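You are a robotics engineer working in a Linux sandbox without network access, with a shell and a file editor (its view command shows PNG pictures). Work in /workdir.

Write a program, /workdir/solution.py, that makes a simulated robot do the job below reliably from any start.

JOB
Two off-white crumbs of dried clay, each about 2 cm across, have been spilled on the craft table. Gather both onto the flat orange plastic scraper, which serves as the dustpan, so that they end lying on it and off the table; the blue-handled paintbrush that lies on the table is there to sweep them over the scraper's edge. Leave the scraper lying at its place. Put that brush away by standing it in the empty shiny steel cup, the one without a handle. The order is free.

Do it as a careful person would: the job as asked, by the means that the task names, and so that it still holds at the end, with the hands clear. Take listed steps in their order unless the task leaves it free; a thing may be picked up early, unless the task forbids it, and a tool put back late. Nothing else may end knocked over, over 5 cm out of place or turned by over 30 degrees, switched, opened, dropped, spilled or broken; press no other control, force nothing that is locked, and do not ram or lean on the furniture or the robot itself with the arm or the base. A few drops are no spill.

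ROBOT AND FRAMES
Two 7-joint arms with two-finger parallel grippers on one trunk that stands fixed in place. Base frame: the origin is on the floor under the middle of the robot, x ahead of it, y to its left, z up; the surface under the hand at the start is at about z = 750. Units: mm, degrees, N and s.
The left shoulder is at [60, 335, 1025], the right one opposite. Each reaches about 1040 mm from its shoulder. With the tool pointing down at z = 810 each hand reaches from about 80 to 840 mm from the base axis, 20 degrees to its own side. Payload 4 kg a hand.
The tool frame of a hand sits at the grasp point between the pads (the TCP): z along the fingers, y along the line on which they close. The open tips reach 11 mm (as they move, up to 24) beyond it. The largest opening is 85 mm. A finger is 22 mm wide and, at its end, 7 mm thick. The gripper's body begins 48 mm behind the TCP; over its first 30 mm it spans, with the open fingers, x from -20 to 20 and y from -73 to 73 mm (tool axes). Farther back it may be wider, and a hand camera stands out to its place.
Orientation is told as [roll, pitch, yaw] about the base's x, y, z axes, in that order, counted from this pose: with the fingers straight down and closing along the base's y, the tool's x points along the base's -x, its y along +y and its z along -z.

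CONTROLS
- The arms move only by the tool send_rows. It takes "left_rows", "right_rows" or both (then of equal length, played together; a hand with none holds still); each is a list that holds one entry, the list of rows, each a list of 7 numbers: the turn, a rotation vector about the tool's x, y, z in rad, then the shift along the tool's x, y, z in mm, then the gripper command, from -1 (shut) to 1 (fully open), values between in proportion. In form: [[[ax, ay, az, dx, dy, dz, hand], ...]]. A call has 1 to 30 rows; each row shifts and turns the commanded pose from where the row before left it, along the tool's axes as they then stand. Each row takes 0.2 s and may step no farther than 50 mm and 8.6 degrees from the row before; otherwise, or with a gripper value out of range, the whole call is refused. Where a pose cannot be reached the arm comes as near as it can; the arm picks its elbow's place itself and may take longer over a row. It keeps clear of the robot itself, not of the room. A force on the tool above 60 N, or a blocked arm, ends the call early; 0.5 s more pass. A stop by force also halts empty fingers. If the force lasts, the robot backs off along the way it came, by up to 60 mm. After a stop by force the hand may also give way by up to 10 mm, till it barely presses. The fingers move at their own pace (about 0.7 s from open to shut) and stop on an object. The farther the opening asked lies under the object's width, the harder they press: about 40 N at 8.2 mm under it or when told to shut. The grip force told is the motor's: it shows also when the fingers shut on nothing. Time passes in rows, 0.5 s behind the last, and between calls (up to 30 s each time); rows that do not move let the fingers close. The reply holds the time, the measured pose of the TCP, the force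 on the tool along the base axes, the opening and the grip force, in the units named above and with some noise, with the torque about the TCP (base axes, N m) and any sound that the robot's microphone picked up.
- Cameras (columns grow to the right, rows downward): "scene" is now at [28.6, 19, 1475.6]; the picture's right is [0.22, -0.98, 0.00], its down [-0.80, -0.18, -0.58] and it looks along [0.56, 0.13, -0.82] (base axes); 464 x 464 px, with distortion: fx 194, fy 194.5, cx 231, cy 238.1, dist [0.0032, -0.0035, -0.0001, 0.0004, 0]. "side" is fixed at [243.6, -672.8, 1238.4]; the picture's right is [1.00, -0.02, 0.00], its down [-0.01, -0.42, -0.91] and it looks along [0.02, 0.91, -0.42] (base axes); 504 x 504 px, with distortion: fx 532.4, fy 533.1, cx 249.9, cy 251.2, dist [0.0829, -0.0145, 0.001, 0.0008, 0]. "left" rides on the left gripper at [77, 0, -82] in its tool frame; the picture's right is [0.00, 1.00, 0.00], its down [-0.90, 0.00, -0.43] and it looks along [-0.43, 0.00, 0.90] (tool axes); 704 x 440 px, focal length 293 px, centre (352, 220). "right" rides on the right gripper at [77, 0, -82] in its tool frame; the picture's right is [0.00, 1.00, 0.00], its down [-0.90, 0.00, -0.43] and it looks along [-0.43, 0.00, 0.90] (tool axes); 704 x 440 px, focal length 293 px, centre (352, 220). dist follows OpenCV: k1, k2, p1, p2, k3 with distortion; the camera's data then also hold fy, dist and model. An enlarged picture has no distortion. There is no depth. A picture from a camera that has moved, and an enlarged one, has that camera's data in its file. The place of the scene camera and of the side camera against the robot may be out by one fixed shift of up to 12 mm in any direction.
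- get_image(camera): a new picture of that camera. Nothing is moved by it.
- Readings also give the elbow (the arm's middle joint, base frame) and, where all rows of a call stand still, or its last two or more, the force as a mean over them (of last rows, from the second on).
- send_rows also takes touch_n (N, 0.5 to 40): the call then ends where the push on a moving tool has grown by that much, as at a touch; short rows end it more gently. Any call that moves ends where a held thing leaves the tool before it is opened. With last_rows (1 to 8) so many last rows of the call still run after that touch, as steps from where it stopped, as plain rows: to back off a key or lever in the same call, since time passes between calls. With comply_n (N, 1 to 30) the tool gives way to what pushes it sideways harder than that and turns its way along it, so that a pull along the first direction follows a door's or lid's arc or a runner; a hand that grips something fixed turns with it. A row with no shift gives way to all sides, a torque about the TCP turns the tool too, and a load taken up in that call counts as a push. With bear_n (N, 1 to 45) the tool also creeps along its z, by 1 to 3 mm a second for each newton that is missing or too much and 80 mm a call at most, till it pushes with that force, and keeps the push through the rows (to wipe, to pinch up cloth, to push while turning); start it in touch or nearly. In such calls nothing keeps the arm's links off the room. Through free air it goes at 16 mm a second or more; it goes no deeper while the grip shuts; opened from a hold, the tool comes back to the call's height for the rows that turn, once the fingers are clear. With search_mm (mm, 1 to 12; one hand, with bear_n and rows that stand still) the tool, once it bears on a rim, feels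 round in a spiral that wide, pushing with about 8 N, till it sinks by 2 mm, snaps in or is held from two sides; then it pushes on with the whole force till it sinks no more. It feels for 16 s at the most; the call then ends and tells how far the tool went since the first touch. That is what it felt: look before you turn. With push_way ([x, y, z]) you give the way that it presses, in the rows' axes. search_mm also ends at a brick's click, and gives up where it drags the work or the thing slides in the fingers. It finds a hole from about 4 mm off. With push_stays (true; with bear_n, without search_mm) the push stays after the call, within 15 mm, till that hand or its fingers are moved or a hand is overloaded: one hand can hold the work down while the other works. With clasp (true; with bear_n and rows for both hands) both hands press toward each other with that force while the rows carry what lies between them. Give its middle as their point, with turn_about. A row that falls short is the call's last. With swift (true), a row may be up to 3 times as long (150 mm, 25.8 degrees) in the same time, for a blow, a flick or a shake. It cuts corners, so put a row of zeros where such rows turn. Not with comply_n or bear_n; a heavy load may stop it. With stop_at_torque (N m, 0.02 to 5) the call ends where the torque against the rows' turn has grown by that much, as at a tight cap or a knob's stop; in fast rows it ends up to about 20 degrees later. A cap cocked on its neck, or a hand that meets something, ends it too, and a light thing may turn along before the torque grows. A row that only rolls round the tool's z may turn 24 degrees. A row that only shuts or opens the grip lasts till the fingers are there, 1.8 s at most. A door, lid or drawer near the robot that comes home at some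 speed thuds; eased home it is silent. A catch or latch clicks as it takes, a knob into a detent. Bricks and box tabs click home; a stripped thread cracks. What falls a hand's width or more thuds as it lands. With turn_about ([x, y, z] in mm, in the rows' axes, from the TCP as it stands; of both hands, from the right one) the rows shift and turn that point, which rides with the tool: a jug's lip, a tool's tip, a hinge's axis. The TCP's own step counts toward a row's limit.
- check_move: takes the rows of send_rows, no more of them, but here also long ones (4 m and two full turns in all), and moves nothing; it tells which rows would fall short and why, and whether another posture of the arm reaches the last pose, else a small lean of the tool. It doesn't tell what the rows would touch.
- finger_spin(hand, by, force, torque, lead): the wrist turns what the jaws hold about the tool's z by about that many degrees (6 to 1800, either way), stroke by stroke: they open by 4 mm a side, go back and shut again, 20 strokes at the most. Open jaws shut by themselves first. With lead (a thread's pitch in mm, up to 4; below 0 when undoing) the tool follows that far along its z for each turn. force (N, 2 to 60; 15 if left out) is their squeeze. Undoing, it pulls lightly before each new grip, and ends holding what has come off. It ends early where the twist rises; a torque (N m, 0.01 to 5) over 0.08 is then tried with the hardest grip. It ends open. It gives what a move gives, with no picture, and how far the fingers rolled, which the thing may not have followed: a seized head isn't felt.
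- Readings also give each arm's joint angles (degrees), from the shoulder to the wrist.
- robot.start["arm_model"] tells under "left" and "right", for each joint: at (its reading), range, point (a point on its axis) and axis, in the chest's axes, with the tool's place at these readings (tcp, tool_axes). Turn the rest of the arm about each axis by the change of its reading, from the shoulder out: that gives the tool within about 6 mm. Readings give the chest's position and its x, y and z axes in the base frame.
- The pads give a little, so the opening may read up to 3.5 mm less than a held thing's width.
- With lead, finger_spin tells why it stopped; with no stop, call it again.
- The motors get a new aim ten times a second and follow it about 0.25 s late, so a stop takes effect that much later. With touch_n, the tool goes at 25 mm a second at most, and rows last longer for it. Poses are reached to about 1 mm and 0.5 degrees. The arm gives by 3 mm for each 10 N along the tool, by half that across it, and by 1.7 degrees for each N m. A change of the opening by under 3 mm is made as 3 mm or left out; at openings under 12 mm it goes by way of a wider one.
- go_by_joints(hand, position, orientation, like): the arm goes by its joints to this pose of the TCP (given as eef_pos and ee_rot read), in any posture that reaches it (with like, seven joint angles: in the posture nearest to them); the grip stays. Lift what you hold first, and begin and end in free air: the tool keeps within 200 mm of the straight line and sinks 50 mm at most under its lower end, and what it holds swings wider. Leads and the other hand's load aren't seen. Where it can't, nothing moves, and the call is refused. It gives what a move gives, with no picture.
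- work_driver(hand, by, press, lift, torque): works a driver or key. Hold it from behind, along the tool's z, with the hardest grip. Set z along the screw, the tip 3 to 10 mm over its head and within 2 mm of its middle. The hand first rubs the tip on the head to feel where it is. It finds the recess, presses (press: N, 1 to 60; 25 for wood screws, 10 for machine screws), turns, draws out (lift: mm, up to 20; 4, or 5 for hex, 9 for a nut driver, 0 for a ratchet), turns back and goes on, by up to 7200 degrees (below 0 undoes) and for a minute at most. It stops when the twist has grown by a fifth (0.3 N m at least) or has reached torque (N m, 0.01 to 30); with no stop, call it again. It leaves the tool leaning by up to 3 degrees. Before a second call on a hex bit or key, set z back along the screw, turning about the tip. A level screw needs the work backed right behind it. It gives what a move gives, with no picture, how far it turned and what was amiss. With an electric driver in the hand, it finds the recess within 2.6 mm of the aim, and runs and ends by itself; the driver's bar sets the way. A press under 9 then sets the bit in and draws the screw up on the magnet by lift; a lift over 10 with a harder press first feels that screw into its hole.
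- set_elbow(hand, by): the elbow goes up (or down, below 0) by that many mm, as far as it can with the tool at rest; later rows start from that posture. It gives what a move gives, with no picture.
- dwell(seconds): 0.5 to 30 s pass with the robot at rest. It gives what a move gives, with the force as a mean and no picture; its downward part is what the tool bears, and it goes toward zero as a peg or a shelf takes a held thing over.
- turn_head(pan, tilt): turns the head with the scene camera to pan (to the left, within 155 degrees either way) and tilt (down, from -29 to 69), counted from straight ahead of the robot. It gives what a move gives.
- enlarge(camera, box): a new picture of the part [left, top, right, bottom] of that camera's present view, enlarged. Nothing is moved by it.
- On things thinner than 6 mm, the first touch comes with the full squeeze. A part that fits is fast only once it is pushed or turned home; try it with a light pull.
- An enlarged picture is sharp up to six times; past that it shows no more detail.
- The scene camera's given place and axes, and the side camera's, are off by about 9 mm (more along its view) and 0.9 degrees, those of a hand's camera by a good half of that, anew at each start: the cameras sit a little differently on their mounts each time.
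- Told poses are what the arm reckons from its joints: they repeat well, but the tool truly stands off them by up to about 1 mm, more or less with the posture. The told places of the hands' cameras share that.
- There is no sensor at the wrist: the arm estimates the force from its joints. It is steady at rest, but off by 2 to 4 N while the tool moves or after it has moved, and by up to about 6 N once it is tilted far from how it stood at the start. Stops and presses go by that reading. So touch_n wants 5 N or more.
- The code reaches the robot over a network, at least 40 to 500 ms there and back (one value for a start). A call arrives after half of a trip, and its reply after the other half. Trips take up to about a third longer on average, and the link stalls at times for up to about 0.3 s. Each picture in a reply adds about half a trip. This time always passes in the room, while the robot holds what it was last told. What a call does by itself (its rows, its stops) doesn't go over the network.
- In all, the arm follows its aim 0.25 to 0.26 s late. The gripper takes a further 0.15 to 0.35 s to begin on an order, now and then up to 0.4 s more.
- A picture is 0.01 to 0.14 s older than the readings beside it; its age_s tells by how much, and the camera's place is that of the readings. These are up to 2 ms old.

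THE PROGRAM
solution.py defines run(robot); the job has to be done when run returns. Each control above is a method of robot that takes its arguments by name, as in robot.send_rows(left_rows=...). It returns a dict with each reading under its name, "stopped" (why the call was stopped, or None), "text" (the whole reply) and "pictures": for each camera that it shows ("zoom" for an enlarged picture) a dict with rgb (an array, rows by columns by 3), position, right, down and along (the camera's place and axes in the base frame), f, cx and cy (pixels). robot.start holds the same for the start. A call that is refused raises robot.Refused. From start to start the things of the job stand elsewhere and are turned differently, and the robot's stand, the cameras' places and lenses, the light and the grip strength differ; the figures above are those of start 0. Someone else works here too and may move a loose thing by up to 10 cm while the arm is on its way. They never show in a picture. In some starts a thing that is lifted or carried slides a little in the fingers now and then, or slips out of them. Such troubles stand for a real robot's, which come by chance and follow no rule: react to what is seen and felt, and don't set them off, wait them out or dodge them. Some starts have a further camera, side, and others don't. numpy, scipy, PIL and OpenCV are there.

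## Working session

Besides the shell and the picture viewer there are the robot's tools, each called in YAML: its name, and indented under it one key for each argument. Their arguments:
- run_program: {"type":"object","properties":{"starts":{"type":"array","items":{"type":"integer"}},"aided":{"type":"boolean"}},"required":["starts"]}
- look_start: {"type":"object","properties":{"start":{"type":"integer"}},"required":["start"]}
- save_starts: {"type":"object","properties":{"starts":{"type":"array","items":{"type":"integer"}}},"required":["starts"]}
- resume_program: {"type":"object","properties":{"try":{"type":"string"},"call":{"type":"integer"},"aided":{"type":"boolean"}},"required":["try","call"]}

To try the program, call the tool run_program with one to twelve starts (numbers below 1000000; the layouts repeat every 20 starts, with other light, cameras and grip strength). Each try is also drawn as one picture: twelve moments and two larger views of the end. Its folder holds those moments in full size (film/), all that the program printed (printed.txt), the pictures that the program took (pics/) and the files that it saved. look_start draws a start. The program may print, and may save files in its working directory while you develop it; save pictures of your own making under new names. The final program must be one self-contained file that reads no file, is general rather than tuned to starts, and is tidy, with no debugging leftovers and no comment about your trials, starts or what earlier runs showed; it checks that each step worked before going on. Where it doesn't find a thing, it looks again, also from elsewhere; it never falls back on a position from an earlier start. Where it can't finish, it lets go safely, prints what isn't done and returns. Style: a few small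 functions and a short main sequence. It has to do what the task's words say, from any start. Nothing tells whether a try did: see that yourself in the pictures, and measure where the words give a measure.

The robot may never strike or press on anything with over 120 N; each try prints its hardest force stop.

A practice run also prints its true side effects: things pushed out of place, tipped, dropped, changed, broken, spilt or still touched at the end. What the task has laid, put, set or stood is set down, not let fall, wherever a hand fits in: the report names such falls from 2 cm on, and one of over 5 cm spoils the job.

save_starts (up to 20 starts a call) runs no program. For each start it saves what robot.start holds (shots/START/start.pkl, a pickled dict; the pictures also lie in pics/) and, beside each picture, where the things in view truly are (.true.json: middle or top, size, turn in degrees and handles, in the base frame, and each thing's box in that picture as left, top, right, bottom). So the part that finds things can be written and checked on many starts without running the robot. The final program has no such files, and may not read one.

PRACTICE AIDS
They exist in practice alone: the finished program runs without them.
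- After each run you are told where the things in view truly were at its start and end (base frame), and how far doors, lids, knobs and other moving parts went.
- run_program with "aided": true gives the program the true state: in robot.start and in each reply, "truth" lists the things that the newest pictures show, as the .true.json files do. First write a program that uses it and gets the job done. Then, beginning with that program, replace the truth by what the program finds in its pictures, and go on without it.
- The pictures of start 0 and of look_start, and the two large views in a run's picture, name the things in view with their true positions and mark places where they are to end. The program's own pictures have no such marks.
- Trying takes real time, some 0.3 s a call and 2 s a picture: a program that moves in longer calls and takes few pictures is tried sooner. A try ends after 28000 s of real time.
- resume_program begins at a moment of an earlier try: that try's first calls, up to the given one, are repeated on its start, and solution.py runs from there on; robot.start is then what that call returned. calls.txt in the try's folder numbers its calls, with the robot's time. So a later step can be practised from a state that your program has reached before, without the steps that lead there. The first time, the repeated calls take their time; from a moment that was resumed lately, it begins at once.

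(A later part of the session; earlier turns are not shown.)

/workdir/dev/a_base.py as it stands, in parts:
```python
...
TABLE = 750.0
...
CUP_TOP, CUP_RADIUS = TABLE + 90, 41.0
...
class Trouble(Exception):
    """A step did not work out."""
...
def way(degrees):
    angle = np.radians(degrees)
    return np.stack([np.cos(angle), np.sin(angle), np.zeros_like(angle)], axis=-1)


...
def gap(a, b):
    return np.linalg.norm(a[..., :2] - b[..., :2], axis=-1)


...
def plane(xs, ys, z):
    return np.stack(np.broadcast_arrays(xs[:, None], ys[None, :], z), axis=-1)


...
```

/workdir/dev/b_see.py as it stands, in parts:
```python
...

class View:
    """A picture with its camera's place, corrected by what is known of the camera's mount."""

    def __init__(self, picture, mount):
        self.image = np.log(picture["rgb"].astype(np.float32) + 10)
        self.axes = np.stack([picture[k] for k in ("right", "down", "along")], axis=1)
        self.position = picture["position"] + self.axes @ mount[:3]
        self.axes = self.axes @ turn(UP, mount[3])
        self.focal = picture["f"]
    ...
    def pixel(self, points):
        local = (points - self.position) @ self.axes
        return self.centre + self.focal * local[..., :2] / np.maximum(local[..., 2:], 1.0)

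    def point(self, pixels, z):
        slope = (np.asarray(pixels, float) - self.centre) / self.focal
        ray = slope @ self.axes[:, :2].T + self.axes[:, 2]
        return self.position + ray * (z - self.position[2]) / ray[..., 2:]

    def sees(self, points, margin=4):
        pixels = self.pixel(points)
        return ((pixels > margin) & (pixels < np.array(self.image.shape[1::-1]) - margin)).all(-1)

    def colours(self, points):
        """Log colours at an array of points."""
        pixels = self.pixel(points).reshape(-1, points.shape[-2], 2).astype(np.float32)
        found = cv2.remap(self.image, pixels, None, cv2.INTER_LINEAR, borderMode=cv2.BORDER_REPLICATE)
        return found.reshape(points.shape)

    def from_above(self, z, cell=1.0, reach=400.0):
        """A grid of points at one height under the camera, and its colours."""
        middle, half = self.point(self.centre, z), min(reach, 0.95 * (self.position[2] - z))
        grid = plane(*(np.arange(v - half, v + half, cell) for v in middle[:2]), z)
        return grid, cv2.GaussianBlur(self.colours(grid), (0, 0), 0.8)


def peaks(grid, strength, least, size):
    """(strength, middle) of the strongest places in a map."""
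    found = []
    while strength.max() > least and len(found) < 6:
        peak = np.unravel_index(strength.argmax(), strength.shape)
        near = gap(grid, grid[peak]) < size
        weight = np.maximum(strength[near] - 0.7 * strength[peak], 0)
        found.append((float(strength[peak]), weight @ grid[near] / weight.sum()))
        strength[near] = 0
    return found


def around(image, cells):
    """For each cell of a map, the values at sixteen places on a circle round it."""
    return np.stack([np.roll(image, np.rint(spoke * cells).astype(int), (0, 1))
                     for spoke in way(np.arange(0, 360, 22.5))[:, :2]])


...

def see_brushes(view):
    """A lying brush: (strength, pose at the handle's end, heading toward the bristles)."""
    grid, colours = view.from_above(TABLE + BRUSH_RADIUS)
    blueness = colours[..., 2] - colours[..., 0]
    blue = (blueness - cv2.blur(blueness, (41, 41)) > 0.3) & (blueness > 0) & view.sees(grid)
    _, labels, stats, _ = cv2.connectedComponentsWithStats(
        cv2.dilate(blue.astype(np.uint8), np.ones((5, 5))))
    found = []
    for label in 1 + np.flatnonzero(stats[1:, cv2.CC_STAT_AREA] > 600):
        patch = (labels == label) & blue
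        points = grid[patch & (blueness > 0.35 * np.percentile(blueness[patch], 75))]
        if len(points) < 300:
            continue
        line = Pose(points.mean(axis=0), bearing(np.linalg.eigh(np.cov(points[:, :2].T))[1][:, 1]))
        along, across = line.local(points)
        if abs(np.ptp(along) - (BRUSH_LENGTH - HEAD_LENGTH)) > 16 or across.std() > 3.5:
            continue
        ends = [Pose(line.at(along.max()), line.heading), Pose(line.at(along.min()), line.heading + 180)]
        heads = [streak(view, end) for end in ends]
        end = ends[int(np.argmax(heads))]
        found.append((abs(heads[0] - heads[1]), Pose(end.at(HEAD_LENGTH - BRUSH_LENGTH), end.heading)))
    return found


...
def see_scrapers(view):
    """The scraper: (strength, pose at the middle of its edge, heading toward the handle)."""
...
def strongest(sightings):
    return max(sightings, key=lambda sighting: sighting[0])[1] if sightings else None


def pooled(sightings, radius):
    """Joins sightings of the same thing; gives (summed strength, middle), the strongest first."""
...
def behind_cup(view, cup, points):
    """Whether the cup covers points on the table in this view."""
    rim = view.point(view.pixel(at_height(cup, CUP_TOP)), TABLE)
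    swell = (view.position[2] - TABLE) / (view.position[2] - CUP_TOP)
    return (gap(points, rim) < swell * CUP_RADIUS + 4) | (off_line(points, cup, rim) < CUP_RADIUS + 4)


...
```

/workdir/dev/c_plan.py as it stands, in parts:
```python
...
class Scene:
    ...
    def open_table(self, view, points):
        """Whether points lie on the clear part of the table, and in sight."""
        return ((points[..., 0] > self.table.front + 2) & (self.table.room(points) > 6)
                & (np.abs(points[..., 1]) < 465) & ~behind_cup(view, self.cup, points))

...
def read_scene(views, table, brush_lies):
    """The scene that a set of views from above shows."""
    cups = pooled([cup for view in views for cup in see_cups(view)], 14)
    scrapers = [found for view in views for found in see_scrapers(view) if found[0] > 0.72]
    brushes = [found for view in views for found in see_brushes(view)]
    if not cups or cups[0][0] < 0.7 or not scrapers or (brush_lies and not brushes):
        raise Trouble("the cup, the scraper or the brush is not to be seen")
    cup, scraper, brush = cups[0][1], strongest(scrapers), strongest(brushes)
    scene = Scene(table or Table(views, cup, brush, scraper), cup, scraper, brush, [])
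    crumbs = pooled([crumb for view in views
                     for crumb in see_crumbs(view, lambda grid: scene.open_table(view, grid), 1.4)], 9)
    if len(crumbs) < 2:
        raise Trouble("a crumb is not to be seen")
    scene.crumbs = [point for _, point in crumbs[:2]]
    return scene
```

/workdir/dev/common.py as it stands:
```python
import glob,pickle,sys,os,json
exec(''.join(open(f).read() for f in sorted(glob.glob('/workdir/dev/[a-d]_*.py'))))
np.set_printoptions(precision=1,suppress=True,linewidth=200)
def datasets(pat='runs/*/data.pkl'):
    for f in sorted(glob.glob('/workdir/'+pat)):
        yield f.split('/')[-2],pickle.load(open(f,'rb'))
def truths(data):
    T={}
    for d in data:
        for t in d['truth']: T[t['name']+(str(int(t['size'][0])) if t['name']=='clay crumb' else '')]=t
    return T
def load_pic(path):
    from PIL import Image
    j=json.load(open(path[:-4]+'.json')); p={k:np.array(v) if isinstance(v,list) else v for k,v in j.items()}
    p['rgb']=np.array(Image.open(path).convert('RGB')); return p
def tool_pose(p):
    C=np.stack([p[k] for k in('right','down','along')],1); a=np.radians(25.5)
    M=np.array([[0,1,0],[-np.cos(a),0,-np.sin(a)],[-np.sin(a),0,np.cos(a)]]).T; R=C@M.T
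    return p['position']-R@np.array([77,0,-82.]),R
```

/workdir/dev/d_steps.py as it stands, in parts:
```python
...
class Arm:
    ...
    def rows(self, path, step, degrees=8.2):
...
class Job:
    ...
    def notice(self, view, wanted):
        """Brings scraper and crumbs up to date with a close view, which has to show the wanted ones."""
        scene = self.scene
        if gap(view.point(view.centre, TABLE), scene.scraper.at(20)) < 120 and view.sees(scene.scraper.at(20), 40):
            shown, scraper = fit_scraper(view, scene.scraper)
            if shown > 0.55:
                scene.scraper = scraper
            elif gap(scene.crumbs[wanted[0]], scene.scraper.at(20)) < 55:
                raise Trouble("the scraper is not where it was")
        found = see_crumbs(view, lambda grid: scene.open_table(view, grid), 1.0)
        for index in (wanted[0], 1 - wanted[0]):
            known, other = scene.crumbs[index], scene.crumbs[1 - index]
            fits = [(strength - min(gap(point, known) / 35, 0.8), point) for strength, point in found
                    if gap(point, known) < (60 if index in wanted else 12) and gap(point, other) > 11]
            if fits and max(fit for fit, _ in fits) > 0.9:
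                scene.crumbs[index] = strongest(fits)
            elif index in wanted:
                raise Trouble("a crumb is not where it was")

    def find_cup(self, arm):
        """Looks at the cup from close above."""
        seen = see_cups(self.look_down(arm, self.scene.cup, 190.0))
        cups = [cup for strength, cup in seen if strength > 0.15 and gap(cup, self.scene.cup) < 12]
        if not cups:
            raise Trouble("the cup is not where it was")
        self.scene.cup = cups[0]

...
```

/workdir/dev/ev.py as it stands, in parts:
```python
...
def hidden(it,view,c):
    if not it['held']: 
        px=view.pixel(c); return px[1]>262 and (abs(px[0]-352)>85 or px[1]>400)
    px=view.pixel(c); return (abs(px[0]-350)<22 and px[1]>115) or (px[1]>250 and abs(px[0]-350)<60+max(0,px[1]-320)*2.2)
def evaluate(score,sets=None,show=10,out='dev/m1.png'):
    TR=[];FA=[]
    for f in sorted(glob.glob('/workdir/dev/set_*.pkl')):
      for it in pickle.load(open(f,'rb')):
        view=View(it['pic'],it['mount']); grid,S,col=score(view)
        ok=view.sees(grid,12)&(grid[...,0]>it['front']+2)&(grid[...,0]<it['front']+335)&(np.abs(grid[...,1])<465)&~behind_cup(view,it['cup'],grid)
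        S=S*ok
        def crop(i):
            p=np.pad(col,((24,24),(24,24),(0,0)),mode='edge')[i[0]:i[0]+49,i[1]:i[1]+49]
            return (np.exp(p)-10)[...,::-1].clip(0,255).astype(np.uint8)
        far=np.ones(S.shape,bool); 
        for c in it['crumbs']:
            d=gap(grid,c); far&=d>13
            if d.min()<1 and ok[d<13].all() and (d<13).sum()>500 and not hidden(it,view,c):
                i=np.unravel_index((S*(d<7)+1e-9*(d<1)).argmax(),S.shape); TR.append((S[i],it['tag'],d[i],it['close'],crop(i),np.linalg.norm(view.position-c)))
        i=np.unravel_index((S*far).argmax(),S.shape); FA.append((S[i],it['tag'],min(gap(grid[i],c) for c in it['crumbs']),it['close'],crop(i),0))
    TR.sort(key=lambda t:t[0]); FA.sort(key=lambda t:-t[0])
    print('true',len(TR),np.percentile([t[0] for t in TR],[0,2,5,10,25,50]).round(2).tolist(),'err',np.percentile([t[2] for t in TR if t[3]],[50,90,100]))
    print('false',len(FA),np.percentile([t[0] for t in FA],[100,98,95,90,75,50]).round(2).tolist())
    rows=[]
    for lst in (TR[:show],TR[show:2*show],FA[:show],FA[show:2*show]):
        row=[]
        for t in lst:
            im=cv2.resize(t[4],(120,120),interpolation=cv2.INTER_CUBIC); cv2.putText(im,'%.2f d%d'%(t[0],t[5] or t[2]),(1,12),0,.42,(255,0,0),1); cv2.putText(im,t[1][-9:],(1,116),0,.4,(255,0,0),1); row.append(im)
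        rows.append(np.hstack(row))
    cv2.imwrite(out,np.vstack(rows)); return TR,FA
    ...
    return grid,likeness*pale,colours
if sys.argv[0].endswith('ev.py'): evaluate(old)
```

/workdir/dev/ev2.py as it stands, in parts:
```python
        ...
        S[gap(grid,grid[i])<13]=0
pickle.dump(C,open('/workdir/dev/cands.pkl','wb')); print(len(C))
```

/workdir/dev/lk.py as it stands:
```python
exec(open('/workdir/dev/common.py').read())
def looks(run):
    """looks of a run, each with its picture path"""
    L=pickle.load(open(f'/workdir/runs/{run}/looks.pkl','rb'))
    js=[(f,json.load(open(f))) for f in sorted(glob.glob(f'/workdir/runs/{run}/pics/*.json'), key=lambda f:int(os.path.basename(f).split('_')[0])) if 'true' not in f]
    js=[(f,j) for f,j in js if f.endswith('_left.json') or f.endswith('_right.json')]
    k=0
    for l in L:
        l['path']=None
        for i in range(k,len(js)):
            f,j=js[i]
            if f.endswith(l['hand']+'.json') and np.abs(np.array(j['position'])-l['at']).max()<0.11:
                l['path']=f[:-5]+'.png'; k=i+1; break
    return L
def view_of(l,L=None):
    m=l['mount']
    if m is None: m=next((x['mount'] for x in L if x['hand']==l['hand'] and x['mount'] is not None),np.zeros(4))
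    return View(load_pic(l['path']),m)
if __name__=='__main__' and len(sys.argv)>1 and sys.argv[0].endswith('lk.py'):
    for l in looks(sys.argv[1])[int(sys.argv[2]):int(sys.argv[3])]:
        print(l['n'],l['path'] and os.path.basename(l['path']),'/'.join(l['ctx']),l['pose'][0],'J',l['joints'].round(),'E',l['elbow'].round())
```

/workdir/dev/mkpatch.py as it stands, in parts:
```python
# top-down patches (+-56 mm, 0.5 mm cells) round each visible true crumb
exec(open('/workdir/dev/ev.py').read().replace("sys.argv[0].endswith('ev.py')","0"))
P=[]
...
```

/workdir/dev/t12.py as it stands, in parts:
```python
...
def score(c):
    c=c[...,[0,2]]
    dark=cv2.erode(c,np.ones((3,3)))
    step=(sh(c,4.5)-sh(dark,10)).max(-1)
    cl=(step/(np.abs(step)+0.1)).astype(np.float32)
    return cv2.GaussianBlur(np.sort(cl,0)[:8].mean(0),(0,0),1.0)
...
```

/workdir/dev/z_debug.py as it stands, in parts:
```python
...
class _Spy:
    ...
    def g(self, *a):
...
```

View /workdir/dev/m1.png

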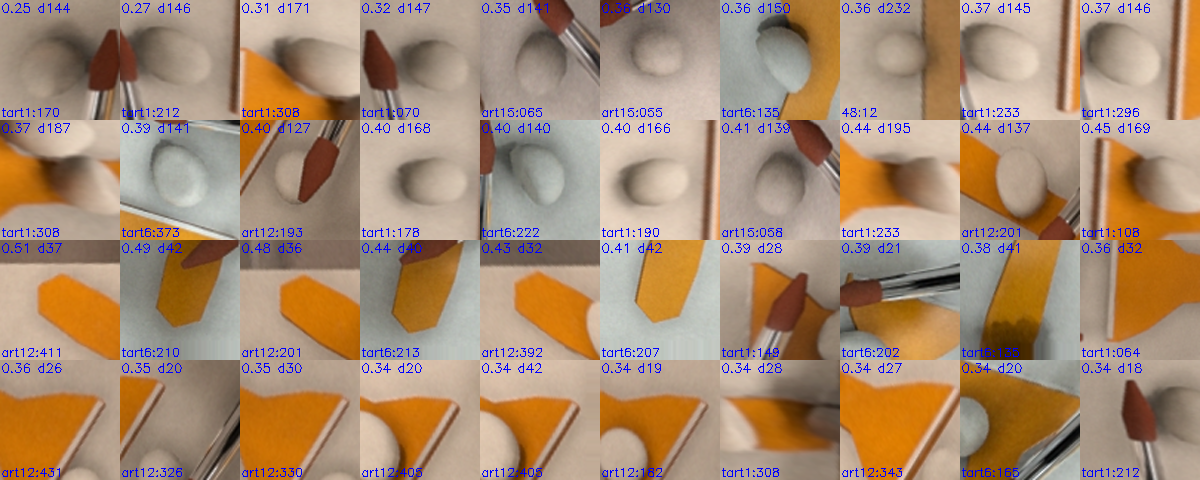

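```bash
cd /workdir && cat > dev/evq.py <<'EOF'
exec(open('/workdir/dev/ev.py').read().replace("sys.argv[0].endswith('ev.py')","0"))
ITEMS=[it for f in sorted(glob.glob('/workdir/dev/set_*.pkl')) for it in pickle.load(open(f,'rb'))]
def cases(close):
    for it in ITEMS:
        if it['close']!=close: continue
        view=View(it['pic'],it['mount'])
        for k,c in enumerate(it['crumbs']):
            d=np.linalg.norm(view.position-c)
            if not view.sees(c,25) or hidden(it,view,c) or behind_cup(view,it['cup'],c) or (d>260 if close else gap(c,view.position)>220): continue
            yield it,view,c,it['crumbs'][1-k],d
def evalq(score,close=True,show=False,half=60,cell=1.5):
    TR=[];FA=[]
    for it,view,c,o,dist in cases(close):
        grid=plane(c[0]+.4+np.arange(-half,half,cell),c[1]-.6+np.arange(-half,half,cell),TABLE+7)
        ok=view.sees(grid,12)&(grid[...,0]>it['front']+2)&(grid[...,0]<it['front']+345)&~behind_cup(view,it['cup'],grid)
        S=np.zeros(ok.shape); S[ok]=score(view,grid[ok]); d=gap(grid,c)
        def crop(p):
            u=view.pixel(p); k=np.linalg.norm(p-view.position)/293/3
            return cv2.warpAffine(it['pic']['rgb'][...,::-1],np.float32([[1/(9*k*k)*k*3/3*1,0,0],[0,1,0]])*0+np.float32([[1/k/9*1,0,u[0]-60/k/9],[0,1/k/9,u[1]-60/k/9]]),(120,120),flags=cv2.WARP_INVERSE_MAP|cv2.INTER_CUBIC)
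        i=np.unravel_index((S*(d<7)+1e-9*(d<1.5)).argmax(),S.shape); near=gap(grid,grid[i])<6; w=np.maximum(S[near]-.8*S[i],0)+1e-12; e=gap(w@grid[near]/w.sum(),c)
        TR.append((S[i],it['tag'],e,crop(grid[i]) if show else 0,dist))
        i=np.unravel_index((S*(d>13)*(gap(grid,o)>13)).argmax(),S.shape); FA.append((S[i],it['tag'],d[i],crop(grid[i]) if show else 0,0))
    t,f=np.array([x[0] for x in TR]),np.array([x[0] for x in FA])
    print('true',np.percentile(t,[0,1,3,10,50]).round(2).tolist(),'false',np.percentile(f,[100,99,97,90,50]).round(2).tolist(),'lost',int((f>t).sum()),'of',len(t),'err',np.percentile([x[2] for x in TR],[50,90,99]),flush=True)
    if show:
        TR.sort(key=lambda t:t[0]); FA.sort(key=lambda t:-t[0]); rows=[]
        for lst in (TR[:10],FA[:10]):
            row=[]
            for t in lst:
                im=t[3]; cv2.putText(im,'%.2f d%d'%(t[0],t[4] or t[2]),(1,12),0,.42,(255,0,0),1); cv2.putText(im,t[1][-9:],(1,116),0,.4,(255,0,0),1); row.append(im)
            rows.append(np.hstack(row))
        return np.vstack(rows)
def outline(view,points,c=0.01,ori=2.0,keep=.75,blur=.6,K=32,lo=6.5,hi=12.6,win=3,dark=.9):
    rays=points-view.position; dist=np.linalg.norm(rays,axis=-1,keepdims=True); rays=rays/dist
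    first=np.cross(rays,view.axes[:,0]); first/=np.linalg.norm(first,axis=-1,keepdims=True)
    u0=view.pixel(points); J=np.stack([view.pixel(points+v)-u0 for v in(first,np.cross(rays,first))],axis=1).astype(np.float32)
    radii=np.arange(lo-1,hi+1,1.0); offs=(radii[:,None,None]*way(np.arange(K)*360/K)[:,:2]).reshape(-1,2).astype(np.float32)
    img=cv2.GaussianBlur(view.image[...,1:].mean(axis=2),(0,0),max(blur*293/np.median(dist),.5))
    px=offs@J+u0[:,None].astype(np.float32)
    s=cv2.remap(img,px,None,cv2.INTER_LINEAR,borderMode=cv2.BORDER_REPLICATE).reshape(len(points),len(radii),K)
    rad=np.abs(s[:,2:]-s[:,:-2])/2; tan=np.abs(np.roll(s,1,2)-np.roll(s,-1,2))[:,1:-1]/(4*np.pi/K*radii[1:-1,None]).astype(np.float32)
    e=np.maximum(rad-ori*tan,0); e=e/(e+c); n=e.shape[1]
    e=np.max([e[:,k:n-win+1+k] for k in range(win)],axis=0)
    S=np.sort(e,axis=2)[...,:int(K*keep)].mean(axis=2).max(axis=1)
    col=cv2.remap(cv2.GaussianBlur(view.image,(0,0),2*293/np.median(dist)),u0[:,None].astype(np.float32),None,cv2.INTER_LINEAR)[:,0]
    return S*((col[:,0]-col[:,2]<.5)&(col[:,1]>np.percentile(col[:,1],70)-dark))
if sys.argv[0].endswith('evq.py'):
    for kw in (dict(keep=1.),dict(keep=.5),dict(ori=1.),dict(ori=3.),dict(c=.005),dict(c=.02),dict(blur=.4),dict(blur=.9),dict(win=2),dict(win=4)):
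        print(kw,end=' '); evalq(lambda v,p:outline(v,p,**kw))
    cv2.imwrite('dev/m1.png',np.vstack([evalq(outline,True,1),evalq(outline,False,1,120)]))
EOF
time python dev/evq.py
```

```text
{'keep': 1.0} true [0.0, 0.58, 0.66, 0.71, 0.84] false [0.71, 0.69, 0.66, 0.63, 0.53] lost 1 of 213 err [1.6 3.8 5.6]
{'keep': 0.5} true [0.0, 0.3, 0.4, 0.51, 0.79] false [0.56, 0.5, 0.46, 0.38, 0.25] lost 2 of 213 err [1.6 3.9 6.1]
{'ori': 1.0} true [0.0, 0.66, 0.74, 0.79, 0.87] false [0.83, 0.79, 0.78, 0.72, 0.59] lost 2 of 213 err [1.6 3.8 5.6]
{'ori': 3.0} true [0.0, 0.36, 0.4, 0.54, 0.75] false [0.57, 0.5, 0.46, 0.41, 0.3] lost 2 of 213 err [1.7 4.3 6.3]
{'c': 0.005} true [0.0, 0.55, 0.63, 0.71, 0.9] false [0.75, 0.71, 0.67, 0.62, 0.5] lost 2 of 213 err [1.7 3.8 5.7]
{'c': 0.02} true [0.0, 0.35, 0.45, 0.54, 0.7] false [0.53, 0.52, 0.48, 0.43, 0.3] lost 2 of 213 err [1.6 3.9 5.9]
{'blur': 0.4} true [0.0, 0.47, 0.59, 0.67, 0.83] false [0.66, 0.65, 0.61, 0.57, 0.43] lost 1 of 213 err [1.6 3.7 5.6]
{'blur': 0.9} true [0.0, 0.42, 0.49, 0.59, 0.8] false [0.6, 0.58, 0.55, 0.49, 0.36] lost 2 of 213 err [1.6 4.  6.2]
{'win': 2} true [0.0, 0.41, 0.45, 0.6, 0.79] false [0.58, 0.53, 0.51, 0.47, 0.34] lost 3 of 213 err [1.6 3.8 5.9]
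{'win': 4} true [0.0, 0.47, 0.59, 0.67, 0.83] false [0.67, 0.63, 0.62, 0.57, 0.43] lost 1 of 213 err [1.6 4.  6. ]
true [0.0, 0.45, 0.56, 0.64, 0.82] false [0.63, 0.61, 0.58, 0.53, 0.4] lost 2 of 213 err [1.7 3.7 5.7]
true [0.0, 0.0, 0.24, 0.6, 0.79] false [0.8, 0.76, 0.73, 0.55, 0.41] lost 7 of 74 err [2.1 5.4 8. ]
real	2m41.184s
user	2m23.504s
sys	0m32.199s
```

View /workdir/dev/m1.png

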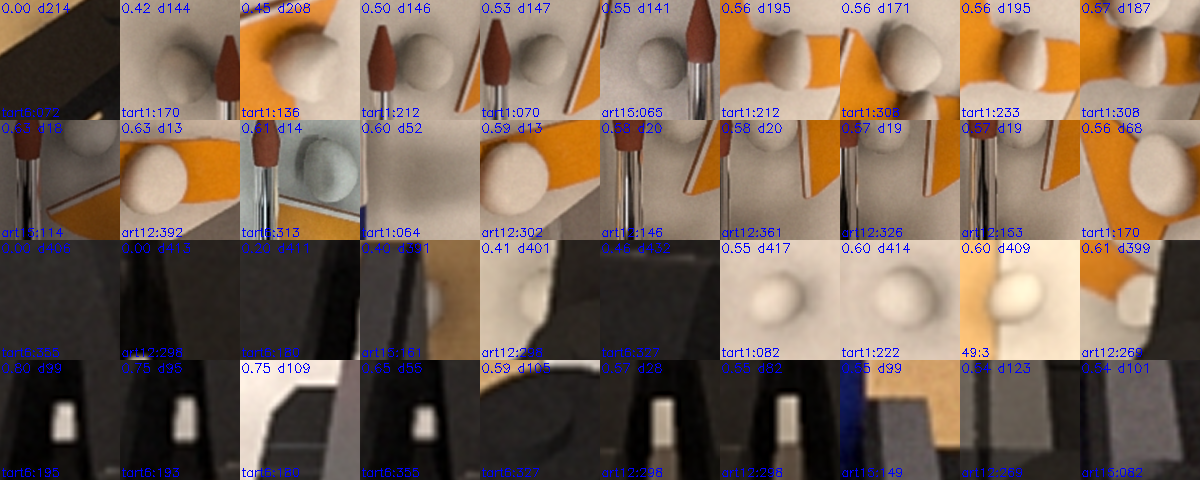

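```bash
cd /workdir && python - <<'EOF'
def sub(path, old, new, count=1):
    s=open(path).read(); assert old in s, (path, old[:60]); open(path,'w').write(s.replace(old,new,count))
B='dev/b_see.py'
s=open(B).read()
i,j=s.index('def around'),s.index('def see_brushes')
s=s[:i]+'''def circles(view, points, radii, count):
    """Pixels of circles round points, square to the line of sight (points by radii by count)."""
    rays = points - view.position
    first = np.cross(rays, view.axes[:, 0])
    middles = view.pixel(points)[:, None]
    spans = np.stack([view.pixel(points + v / np.linalg.norm(v, axis=1, keepdims=True))
                      for v in (first, np.cross(rays, first))], axis=1) - middles
    offsets = np.multiply.outer(radii, way(np.arange(count) * 360 / count)[:, :2]).reshape(-1, 2)
    return offsets.astype(np.float32) @ spans.astype(np.float32) + middles.astype(np.float32)


def roundness(view, points):
    """How much of a crisp round outline of a crumb's size shows about each point, from 0 to 1."""
    radii, count = np.arange(5.5, 14, dtype=np.float32), 32
    blur = max(0.45 * view.focal / (view.position[2] - TABLE), 0.5)
    shade = cv2.GaussianBlur(view.image[..., 1:].mean(axis=2), (0, 0), blur)
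    shade = sample(shade, circles(view, points, radii, count)).reshape(-1, len(radii), count)
    outward = np.abs(shade[:, 2:] - shade[:, :-2]) / 2
    onward = np.abs(np.roll(shade, 1, 2) - np.roll(shade, -1, 2)) / (4 * np.pi / count * radii[:, None])
    edge = np.maximum(outward - 2 * onward[:, 1:-1], 0)
    edge = np.max([edge[:, :-2], edge[:, 1:-1], edge[:, 2:]], axis=0)
    return (edge / (edge + 0.01)).mean(axis=2).max(axis=1)


def see_crumbs(view, allowed, least):
    """Crumbs are pale and round, with the light table or the scraper round them."""
    grid, _ = view.from_above(TABLE + 7, max((view.position[2] - TABLE) / 160, 1.4), reach=230)
    chosen = view.sees(grid, 12) & allowed(grid)
    strength = np.zeros(chosen.shape)
    if chosen.any():
        points = grid[chosen]
        inside, outside = (sample(view.image, circles(view, points, radius, 8)) for radius in (2.5, 14.0))
        red, _, blue = inside.mean(axis=1).T
        light = np.minimum(red, np.sort(outside[..., 0], axis=1)[:, 2]) > np.percentile(red, 80) - 0.8
        strength[chosen] = roundness(view, points) * (light & (red - blue < 0.5))
    return peaks(grid, strength, least, 15)


def see_cups(view):
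    """The steel cup is dark just inside its rim, nearly all the way round."""
    cell = 1.5
    grid, colours = view.from_above(CUP_TOP, cell)
    outside, inside = (np.stack([np.roll(colours[..., 0], np.rint(spoke * radius / cell).astype(int), (0, 1))
                                 for spoke in way(np.arange(0, 360, 22.5))[:, :2]])
                       for radius in (CUP_RADIUS + 3.5, CUP_RADIUS - 4.5))
    darker = cv2.GaussianBlur(np.sort(outside - inside, axis=0)[:8].mean(axis=0), (0, 0), 1.0)
    return peaks(grid, darker * view.sees(grid, 30), 0.05, CUP_RADIUS)


'''+s[j:]
open(B,'w').write(s)
sub(B,'''class View:''','''def sample(image, pixels):
    """An image's values at a table of pixels."""
    parts = np.array_split(pixels.astype(np.float32), 1 + len(pixels) // 30000)
    return np.concatenate([cv2.remap(image, part, None, cv2.INTER_LINEAR, borderMode=cv2.BORDER_REPLICATE)
                           for part in parts])


class View:''')
sub(B,'''        pixels = self.pixel(points).reshape(-1, points.shape[-2], 2).astype(np.float32)
        found = cv2.remap(self.image, pixels, None, cv2.INTER_LINEAR, borderMode=cv2.BORDER_REPLICATE)
        return found.reshape(points.shape)''','''        return sample(self.image, self.pixel(points).reshape(-1, points.shape[-2], 2)).reshape(points.shape)''')
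sub(B,'''        near = gap(grid, grid[peak]) < size
        weight = np.maximum(strength[near] - 0.7 * strength[peak], 0)
        found.append((float(strength[peak]), weight @ grid[near] / weight.sum()))
        strength[near] = 0''','''        distance = gap(grid, grid[peak])
        near = distance < size / 2.5
        weight = np.maximum(strength[near] - 0.8 * strength[peak], 0)
        found.append((float(strength[peak]), weight @ grid[near] / weight.sum()))
        strength[distance < size] = 0''')
EOF
cat > dev/evr.py <<'EOF'
exec(open('/workdir/dev/evq.py').read().replace("sys.argv[0].endswith('evq.py')","0"))
import time
rows=[]
for close in (True,False):
    TR=[];FA=[];t0=time.time();n=0
    for it in ITEMS:
        if it['close']!=close: continue
        view=View(it['pic'],it['mount']); n+=1
        al=lambda g:(g[...,0]>it['front']+2)&(g[...,0]<it['front']+345)&(np.abs(g[...,1])<465)&~behind_cup(view,it['cup'],g)&((np.min([gap(g,c) for c in it['crumbs']],axis=0)<60)|(not close))
        found=see_crumbs(view,al,0.4)
        def crop(p):
            u=view.pixel(p); k=293/np.linalg.norm(p-view.position)/3
            return cv2.warpAffine(it['pic']['rgb'][...,::-1],np.float32([[k,0,u[0]-60*k],[0,k,u[1]-60*k]]),(120,120),flags=cv2.WARP_INVERSE_MAP|cv2.INTER_CUBIC)
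        for c in it['crumbs']:
            d=np.linalg.norm(view.position-c)
            if not view.sees(c,25) or hidden(it,view,c) or behind_cup(view,it['cup'],c) or (d>250 if close else gap(c,view.position)>215): continue
            if view.colours(c[None])[0,0]<4.2: continue
            m=[(s,gap(p,c)) for s,p in found if gap(p,c)<8] or [(0,0)]
            TR.append((m[0][0],it['tag'],m[0][1],crop(c),d))
        fs=[(s,it['tag'],min(gap(p,c) for c in it['crumbs']),crop(p),0) for s,p in found if min(gap(p,c) for c in it['crumbs'])>=8]
        FA+=fs[:1]
    t,f=np.array([x[0] for x in TR]),np.array([x[0] for x in FA])
    print(len(t),'true',np.percentile(t,[0,1,3,10,50]).round(2).tolist(),'false',np.percentile(f,[100,99,97,90,50]).round(2).tolist(),'err',np.percentile([x[2] for x in TR],[50,90,99]),'%.2fs'%((time.time()-t0)/n))
    TR.sort(key=lambda t:t[0]); FA.sort(key=lambda t:-t[0])
    for lst in (TR[:10],FA[:10]):
        row=[]
        for t in lst:
            im=t[3]; cv2.putText(im,'%.2f d%d'%(t[0],t[4] or t[2]),(1,12),0,.42,(255,0,0),1); cv2.putText(im,t[1][-9:],(1,116),0,.4,(255,0,0),1); row.append(im)
        rows.append(np.hstack(row))
cv2.imwrite('dev/m1.png',np.vstack(rows))
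EOF
time python dev/evr.py
```

```text
206 true [0.0, 0.0, 0.56, 0.69, 0.85] false [0.8, 0.77, 0.7, 0.65, 0.54] err [1.6 3.4 5.6] 0.09s
68 true [0.0, 0.0, 0.55, 0.67, 0.82] false [0.72, 0.67, 0.66, 0.63, 0.57] err [2.  5.4 7.2] 0.30s
real	1m10.585s
user	1m6.503s
sys	0m10.406s
```

View /workdir/dev/m1.png

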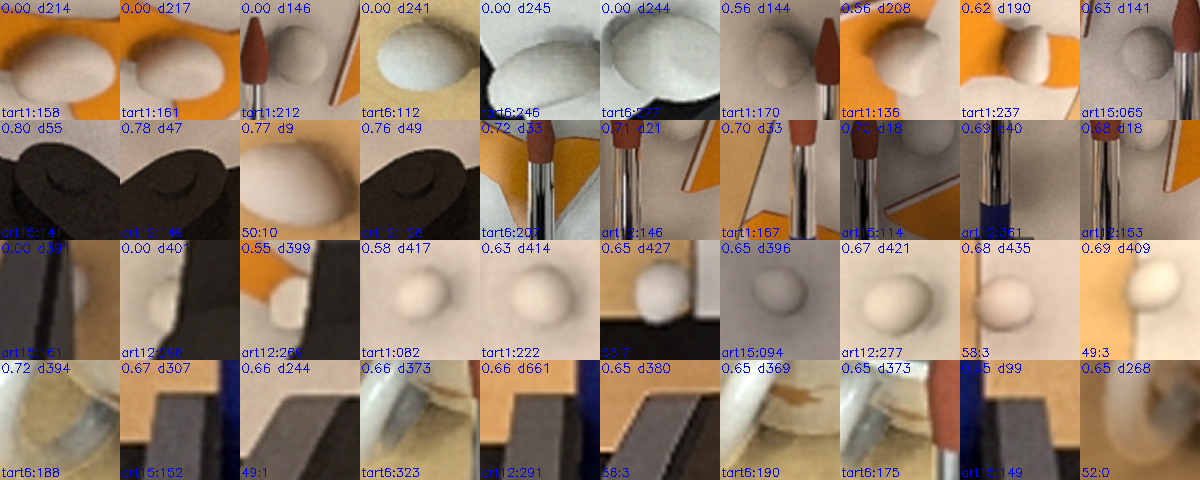

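```bash
cd /workdir && cat > dev/evs.py <<'EOF'
exec(open('/workdir/dev/evq.py').read().replace("sys.argv[0].endswith('evq.py')","0"))
def feats(view,points):
    radii, count = np.arange(0.5, 14, dtype=np.float32), 32
    blur = max(0.45 * view.focal / (view.position[2] - TABLE), 0.5)
    shade = cv2.GaussianBlur(view.image[..., 1:].mean(axis=2), (0, 0), blur)
    s = sample(shade, circles(view, points, radii, count)).reshape(-1, len(radii), count)
    F={'round':roundness(view,points)}
    u=way(np.arange(count)*360/count); D=[]
    for n in (7,8,10):
        r=radii[:n,None]+0*u[:,0]; w=np.sqrt(r/r.sum()).ravel()
        Q=np.linalg.qr(np.stack([r*0+1,r*u[:,0],r*u[:,1],-r**2.5]).reshape(4,-1).T*w[:,None])[0]
        v=(s[:,:n]-s[:,:1,:1]).reshape(len(s),-1)*w; p=v@Q; rest=(v*v).sum(1)-(p*p).sum(1)
        D.append(p[:,3]*np.sign(Q[0,3])/np.sqrt(np.abs(rest)+.012**2))
    F['dome']=np.max(D,axis=0); F['dome7']=D[0]
    inner=s[:,:6]; F['rough']=np.log(np.abs(np.diff(inner,2,axis=1)).mean((1,2))+.002)
    sym=(s+np.roll(s,16,2))/2; drop=sym[:,2]-sym[:,6:11].min(axis=1); F['ring']=np.clip(np.sort(drop,axis=1)[:,:10].mean(1),-.05,.1)
    return F
C=[]
for it in ITEMS:
    view=View(it['pic'],it['mount']); close=it['close']
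    g,_=view.from_above(TABLE+7,max((view.position[2]-TABLE)/160,1.4),reach=230)
    ok=view.sees(g,12)&(g[...,0]>it['front']+2)&(g[...,0]<it['front']+330)&(np.abs(g[...,1])<465)&~behind_cup(view,it['cup'],g)&((np.min([gap(g,c) for c in it['crumbs']],axis=0)<60)|(not close))
    if not ok.any(): continue
    P=g[ok]; inside,outside=(sample(view.image,circles(view,P,r,8)) for r in(2.5,14.)); red,_,blue=inside.mean(1).T
    P=P[(np.minimum(red,np.sort(outside[...,0],axis=1)[:,2])>np.percentile(view.image[::8,::8,0],80)-.8)&(red-blue<.5)]
    if not len(P): continue
    F=feats(view,P); keep=F['round']>.45
    vis=[c for c in it['crumbs'] if view.sees(c,25) and not hidden(it,view,c) and view.colours(c[None])[0,0]>4.2 and gap(P,c).min()<2 and (gap(P,c)<9).sum()>.5*254/(g[1,0,0]-g[0,0,0])**2 and (np.linalg.norm(view.position-c)<230 if close else gap(c,view.position)<215)]
    C.append(dict(tag=it['tag'],close=close,P=P[keep],F={k:v[keep] for k,v in F.items()},crumbs=it['crumbs'],vis=vis))
pickle.dump(C,open('/workdir/dev/cands.pkl','wb'))
EOF
time python dev/evs.py; cat > dev/evt.py <<'EOF'
exec(open('/workdir/dev/common.py').read())
C=pickle.load(open('/workdir/dev/cands.pkl','rb'))
def test(expr):
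    o=expr+' '
    for close in(True,False):
        T=[];Fa=[];lost=0;E=[]
        for c in C:
            if c['close']!=close or not len(c['P']): continue
            S=eval(expr,{'np':np,'cl':np.clip},dict(c['F'])); d=np.min([gap(c['P'],x) for x in c['crumbs']],axis=0); f=(S*(d>15)).max(); Fa.append((f,c['tag']))
            for x in c['vis']:
                s=S*(gap(c['P'],x)<9); T.append((s.max(),c['tag'])); lost+=s.max()<f
                n=gap(c['P'],c['P'][s.argmax()])<6; w=np.maximum(S[n]-.8*s.max(),0)+1e-9; E.append(gap(w@c['P'][n]/w.sum(),x))
        t,f=[x[0] for x in T],[x[0] for x in Fa]
        o+='\n   T%s F%s lost %d/%d e%s'%(np.percentile(t,[0,1,3,10]).round(2).tolist(),np.percentile(f,[100,99,97,90]).round(2).tolist(),lost,len(t),np.percentile(E,[50,90,99]))
        if V: o+=str([x[1] for x in sorted(T)[:4]])+str([x[1] for x in sorted(Fa)[::-1][:4]])
    print(o)
V=0
for e in sys.argv[1:]:
    V=e.endswith(' '); test(e)
EOF
python dev/evt.py "round" "round+.05*cl(dome,0,3)" "round+.1*cl(dome,0,3)" "round+.1*cl(dome7,-1,2)" "round+2*ring" "round+1.2*ring+.06*cl(dome,0,3)" "round-.08*(rough+5)" "round-.08*cl(rough+4.5,0,9)+.08*cl(dome,0,3)" "round-.1*cl(rough+4.5,0,9)+2*ring "
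```

```text
round 
   T[0.56, 0.61, 0.63, 0.72] F[0.72, 0.7, 0.68, 0.63] lost 1/187 e[1.6 3.9 6.5]
   T[0.58, 0.61, 0.65, 0.7] F[0.72, 0.67, 0.66, 0.63] lost 0/63 e[2.  3.8 6.7]
round+.05*cl(dome,0,3) 
   T[0.56, 0.62, 0.66, 0.79] F[0.75, 0.73, 0.72, 0.65] lost 1/187 e[1.5 3.6 5.9]
   T[0.71, 0.73, 0.76, 0.81] F[0.73, 0.69, 0.67, 0.65] lost 0/63 e[2.  3.9 6.6]
round+.1*cl(dome,0,3) 
   T[0.59, 0.67, 0.68, 0.86] F[0.81, 0.8, 0.75, 0.68] lost 1/187 e[1.5 3.5 5.5]
   T[0.82, 0.83, 0.85, 0.93] F[0.73, 0.73, 0.71, 0.67] lost 0/63 e[2.  4.2 6.6]
round+.1*cl(dome7,-1,2) 
   T[0.59, 0.67, 0.67, 0.84] F[0.81, 0.77, 0.75, 0.68] lost 1/187 e[1.6 3.6 5.3]
   T[0.77, 0.78, 0.82, 0.89] F[0.73, 0.73, 0.7, 0.67] lost 0/63 e[1.9 3.8 6.7]
round+2*ring 
   T[0.56, 0.61, 0.72, 0.92] F[0.92, 0.88, 0.85, 0.81] lost 5/187 e[1.6 3.6 5.8]
   T[0.78, 0.81, 0.85, 0.9] F[0.82, 0.8, 0.79, 0.75] lost 0/63 e[2.1 3.9 6.7]
round+1.2*ring+.06*cl(dome,0,3) 
   T[0.61, 0.63, 0.7, 0.92] F[0.88, 0.86, 0.82, 0.76] lost 5/187 e[1.5 3.6 6.1]
   T[0.86, 0.87, 0.9, 0.96] F[0.81, 0.78, 0.74, 0.72] lost 0/63 e[2.  3.9 6.6]
round-.08*(rough+5) 
   T[0.43, 0.53, 0.56, 0.66] F[0.67, 0.66, 0.63, 0.56] lost 3/187 e[1.5 4.1 5.6]
   T[0.54, 0.57, 0.61, 0.65] F[0.66, 0.61, 0.6, 0.58] lost 0/63 e[1.8 3.7 6.7]
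round-.08*cl(rough+4.5,0,9)+.08*cl(dome,0,3) 
   T[0.55, 0.62, 0.65, 0.79] F[0.78, 0.76, 0.72, 0.64] lost 1/187 e[1.5 4.  5.8]
   T[0.76, 0.78, 0.81, 0.88] F[0.71, 0.69, 0.67, 0.64] lost 0/63 e[1.9 4.1 6.6]
round-.1*cl(rough+4.5,0,9)+2*ring  
   T[0.52, 0.55, 0.7, 0.88] F[0.89, 0.87, 0.83, 0.76] lost 5/187 e[1.5 3.7 6.2]['start1:296', 'start1:212', 'start1:237', 'start1:233']['start15:114', 'start12:153', 'start12:326', 'start12:361']
   T[0.78, 0.81, 0.85, 0.89] F[0.79, 0.76, 0.74, 0.71] lost 0/63 e[1.9 3.9 6.7]['start1:082', 'start1:222', 'start15:094', '58:3']['start15:152', 'start1:079', '49:8', 'start12:291']
real	1m9.517s
user	1m40.409s
sys	0m8.227s
```

```bash
cd /workdir && python - <<'EOF'
def sub(path, old, new, count=1):
    s=open(path).read(); assert old in s, (path, old[:60]); open(path,'w').write(s.replace(old,new,count))
B,C,D=['dev/%s.py'%n for n in('b_see','c_plan','d_steps')]
s=open(B).read()
i,j=s.index('def circles'),s.index('def see_cups')
s=s[:i]+'''RADII, SPOKES = np.arange(0.5, 14, dtype=np.float32), way(np.arange(0, 360, 11.25))[:, :2]


def circles(view, points, radii):
    """Pixels of circles round each point, square to the line of sight."""
    rays = points - view.position
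    first = np.cross(rays, view.axes[:, 0])
    middles = view.pixel(points)[:, None]
    spans = np.stack([view.pixel(points + axis / np.linalg.norm(axis, axis=1, keepdims=True))
                      for axis in (first, np.cross(rays, first))], axis=1) - middles
    return np.float32(np.multiply.outer(radii, SPOKES).reshape(-1, 2)) @ np.float32(spans) + np.float32(middles)


def roundness(shades):
    """How much of a crisp round outline shows in shades on circles, from 0 to 1."""
    outward = np.abs(shades[:, 7:] - shades[:, 5:-2]) / 2
    onward = np.abs(np.roll(shades, 1, 2) - np.roll(shades, -1, 2)) * len(SPOKES) / (4 * np.pi * RADII[:, None])
    edge = np.maximum(outward - 2 * onward[:, 6:-1], 0)
    edge = np.max([edge[:, :-2], edge[:, 1:-1], edge[:, 2:]], axis=0)
    return (edge / (edge + 0.01)).mean(axis=2).max(axis=1)


def dome_likeness(shades):
    """How well shades on circles fall off like those of a dome, against what is left over."""
    radii = RADII[:shades.shape[1], None] * np.ones(len(SPOKES))
    weights = np.sqrt(radii / radii.sum()).ravel()
    shapes = np.stack([radii ** 0, radii * SPOKES[:, 0], radii * SPOKES[:, 1], -radii ** 2.5])
    basis = np.linalg.qr((shapes.reshape(4, -1) * weights).T)[0]
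    values = shades.reshape(len(shades), -1) * weights
    parts = values @ basis
    rest = (values ** 2).sum(axis=1) - (parts ** 2).sum(axis=1)
    return parts[:, 3] * np.sign(basis[0, 3]) / np.sqrt(np.abs(rest) + 0.012 ** 2)


def see_crumbs(view, allowed, least):
    """Crumbs are pale, round and domed, with the light table or the scraper round them."""
    distance = view.position[2] - TABLE
    grid, _ = view.from_above(TABLE + 7, max(distance / 160, 1.4), reach=230)
    chosen = view.sees(grid, 12) & allowed(grid)
    if not chosen.any():
        return []
    inside, outside = (sample(view.image, circles(view, grid[chosen], radius)) for radius in (2.5, 14.0))
    red, _, blue = inside.mean(axis=1).T
    light = np.minimum(red, np.percentile(outside[..., 0], 30, axis=1)) - np.percentile(view.image[..., 0], 80)
    shade = cv2.GaussianBlur(view.image[..., 1:].mean(axis=2), (0, 0), max(0.45 * view.focal / distance, 0.5))
    shades = sample(shade, circles(view, grid[chosen], RADII)).reshape(-1, len(RADII), len(SPOKES))
    dome = np.max([dome_likeness(shades[:, :size]) for size in (7, 8, 10)], axis=0)
    strength = np.zeros(chosen.shape)
    strength[chosen] = (roundness(shades) + np.clip(dome, 0, 3) / 10) * ((light > -0.8) & (red - blue < 0.5))
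    return peaks(grid, strength, least, 15)


'''+s[j:]
open(B,'w').write(s)
sub(B,"for spoke in way(np.arange(0, 360, 22.5))[:, :2]])","for spoke in SPOKES[::2]])")
sub(B,'''    def from_above(self, z, cell=1.0, reach=400.0):
        """A grid of points at one height under the camera, and its colours."""
        middle, half = self.point(self.centre, z), min(reach, 0.95 * (self.position[2] - z))
        grid = plane(*(np.arange(v - half, v + half, cell) for v in middle[:2]), z)
''','''    def from_above(self, z, cell=1.0):
        """A grid of points at one height round the picture's middle, and its colours."""
        middle, half = self.point(self.centre, z), 0.95 * (self.position[2] - z)
        grid = plane(*(np.arange(v - half, v + half, cell) for v in middle[:2]), z)
''')
sub(B,'''    grid, _ = view.from_above(TABLE + 7, max(distance / 160, 1.4), reach=230)
''','''    middle, steps = view.point(view.centre, TABLE), np.arange(-230, 230, max(distance / 160, 1.4))
    grid = plane(middle[0] + steps, middle[1] + steps, TABLE + 7)
''')
sub(C,'''    crumbs = pooled([crumb for view in views
                     for crumb in see_crumbs(view, lambda grid: scene.open_table(view, grid), 1.4)], 9)''','''    crumbs = pooled([(strength - 0.68, point) for view in views for strength, point
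                     in see_crumbs(view, lambda grid: scene.open_table(view, grid), 0.74)], 10)''')
s=open(D).read()
i,j=s.index("        found = see_crumbs(view"),s.index("    def find_cup")
s=s[:i]+'''        for index in (wanted[0], 1 - wanted[0]):
            known, other = scene.crumbs[index], scene.crumbs[1 - index]
            reach, least = (60, 0.56) if index in wanted else (12, 0.74)
            found = see_crumbs(view, lambda grid: (gap(grid, known) < reach) & (gap(grid, other) > 9)
                               & scene.open_table(view, grid), least)
            fits = [(strength - min(gap(point, known) / 100, 0.2), point) for strength, point in found
                    if gap(point, other) > 13]
            if fits and max(fit for fit, _ in fits) > least:
                scene.crumbs[index] = strongest(fits)
            elif index in wanted:
                raise Trouble("a crumb is not where it was")

'''+s[j:]
open(D,'w').write(s)
EOF
cat > dev/sv.py <<'EOF'
# replays every survey round (6 pictures) of the runs given
exec(open('/workdir/dev/lk.py').read())
import time
for run in sys.argv[1:]:
    L=looks(run); S=[l for l in L if 'survey' in l['ctx']]; table=None
    for k in range(0,min(len(S)-5,int(os.environ.get('N',4))*6),6):
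        V=[view_of(l,L) for l in S[k:k+6]]; T=S[k+5]['truth']; t0=time.time()
        cups=pooled([c for v in V for c in see_cups(v)],14); scr=sorted([round(f[0],2) for v in V for f in see_scrapers(v)])[::-1]; br=[round(f[0],2) for v in V for f in see_brushes(v)]
        o='%s #%d cups %s scr %s br %s'%(run,S[k]['n'],[round(c[0],2) for c in cups[:2]],scr[:3],br)
        try:
            sc=read_scene(V,table,table is None); table=sc.table
            cr=pooled([(s-.68,p) for v in V for s,p in see_crumbs(v,lambda g:sc.open_table(v,g),.7)],10)
            o+=' crumbs %s err %s'%([round(c[0],2) for c in cr[:4]],[int(min(gap(c,np.array(T[n]['centre'])) for c in sc.crumbs)) for n in('clay crumb20','clay crumb17')])
        except Trouble as e: o+=' !! '+str(e)
        print(o,flush=True)
EOF
time python dev/sv.py 021_start12 021_start6
```

```text
021_start12 #3 cups [0.5, 0.06] scr [1.0, 1.0, 0.83] br [0.28, 0.35, 0.61] !! the cup, the scraper or the brush is not to be seen
021_start12 #16 cups [0.09, 0.07] scr [1.0, 1.0, 1.0] br [0.31, 0.71, 0.62] !! the cup, the scraper or the brush is not to be seen
021_start12 #29 cups [2.64, 0.49] scr [1.0, 1.0, 0.56] br [0.35, 0.27, 0.74] crumbs [2.02, 1.01] err [1, 2]
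021_start12 #221 cups [0.47, 0.07] scr [0.94, 0.92, 0.63] br [] !! the cup, the scraper or the brush is not to be seen
021_start6 #3 cups [1.25, 0.46] scr [1.0, 0.89, 0.82] br [0.33, 0.46, 0.4, 0.37] crumbs [1.0, 0.86] err [0, 1]
021_start6 #144 cups [1.17, 0.44] scr [1.0, 0.76, 0.33] br [] !! a crumb is not to be seen
021_start6 #157 cups [1.65, 0.67] scr [1.0, 0.95, 0.79] br [] crumbs [0.5, 0.37, 0.04] err [1, 1]
021_start6 #280 cups [1.18, 0.41] scr [1.0, 0.76, 0.76] br [] !! a crumb is not to be seen
real	1m46.434s
user	1m47.914s
sys	0m10.387s
```

```bash
cd /workdir && ls -l --time-style=full-iso runs/021_start*/{solution.py,log.txt,film.png} | awk '{print $7,$9}' | cut -c1-8,19-; ls -l --time-style=full-iso runs/021_start1/pics | awk 'NR==2||NR==60{print $7,$9}'; tail -5 runs/021_start12/log.txt | cut -c1-140; cp runs/021_start12/film.png dev/m1.png; python -c "
import cv2; im=cv2.imread('/workdir/dev/m1.png'); print(im.shape); cv2.imwrite('/workdir/dev/m1.png',cv2.resize(im,None,fx=1300/im.shape[1],fy=1300/im.shape[1],interpolation=cv2.INTER_AREA))"
```

```text
00:00:00 runs/021_start1/film.png
16:05:27 runs/021_start1/log.txt
15:48:55 runs/021_start1/solution.py
00:00:00 runs/021_start12/film.png
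16:07:31 runs/021_start12/log.txt
15:48:55 runs/021_start12/solution.py
00:00:00 runs/021_start15/film.png
16:01:36 runs/021_start15/log.txt
15:48:54 runs/021_start15/solution.py
00:00:00 runs/021_start6/film.png
16:12:15 runs/021_start6/log.txt
15:48:56 runs/021_start6/solution.py
00:00:00.000000000 000_left.json
00:00:00.000000000 125_right.json
676 #365 crumbs_are_aboard l True (13,5) (48,-2) | T (13,8 t153) (48,-1 t153) S324,-357,-122
688 #372 lay_down l  
706 #386 pick_up l G63/0  m39.8
732 #398 stand_brush l True 
742 #402 end; elbow off 318
(1000, 1280, 3)
```

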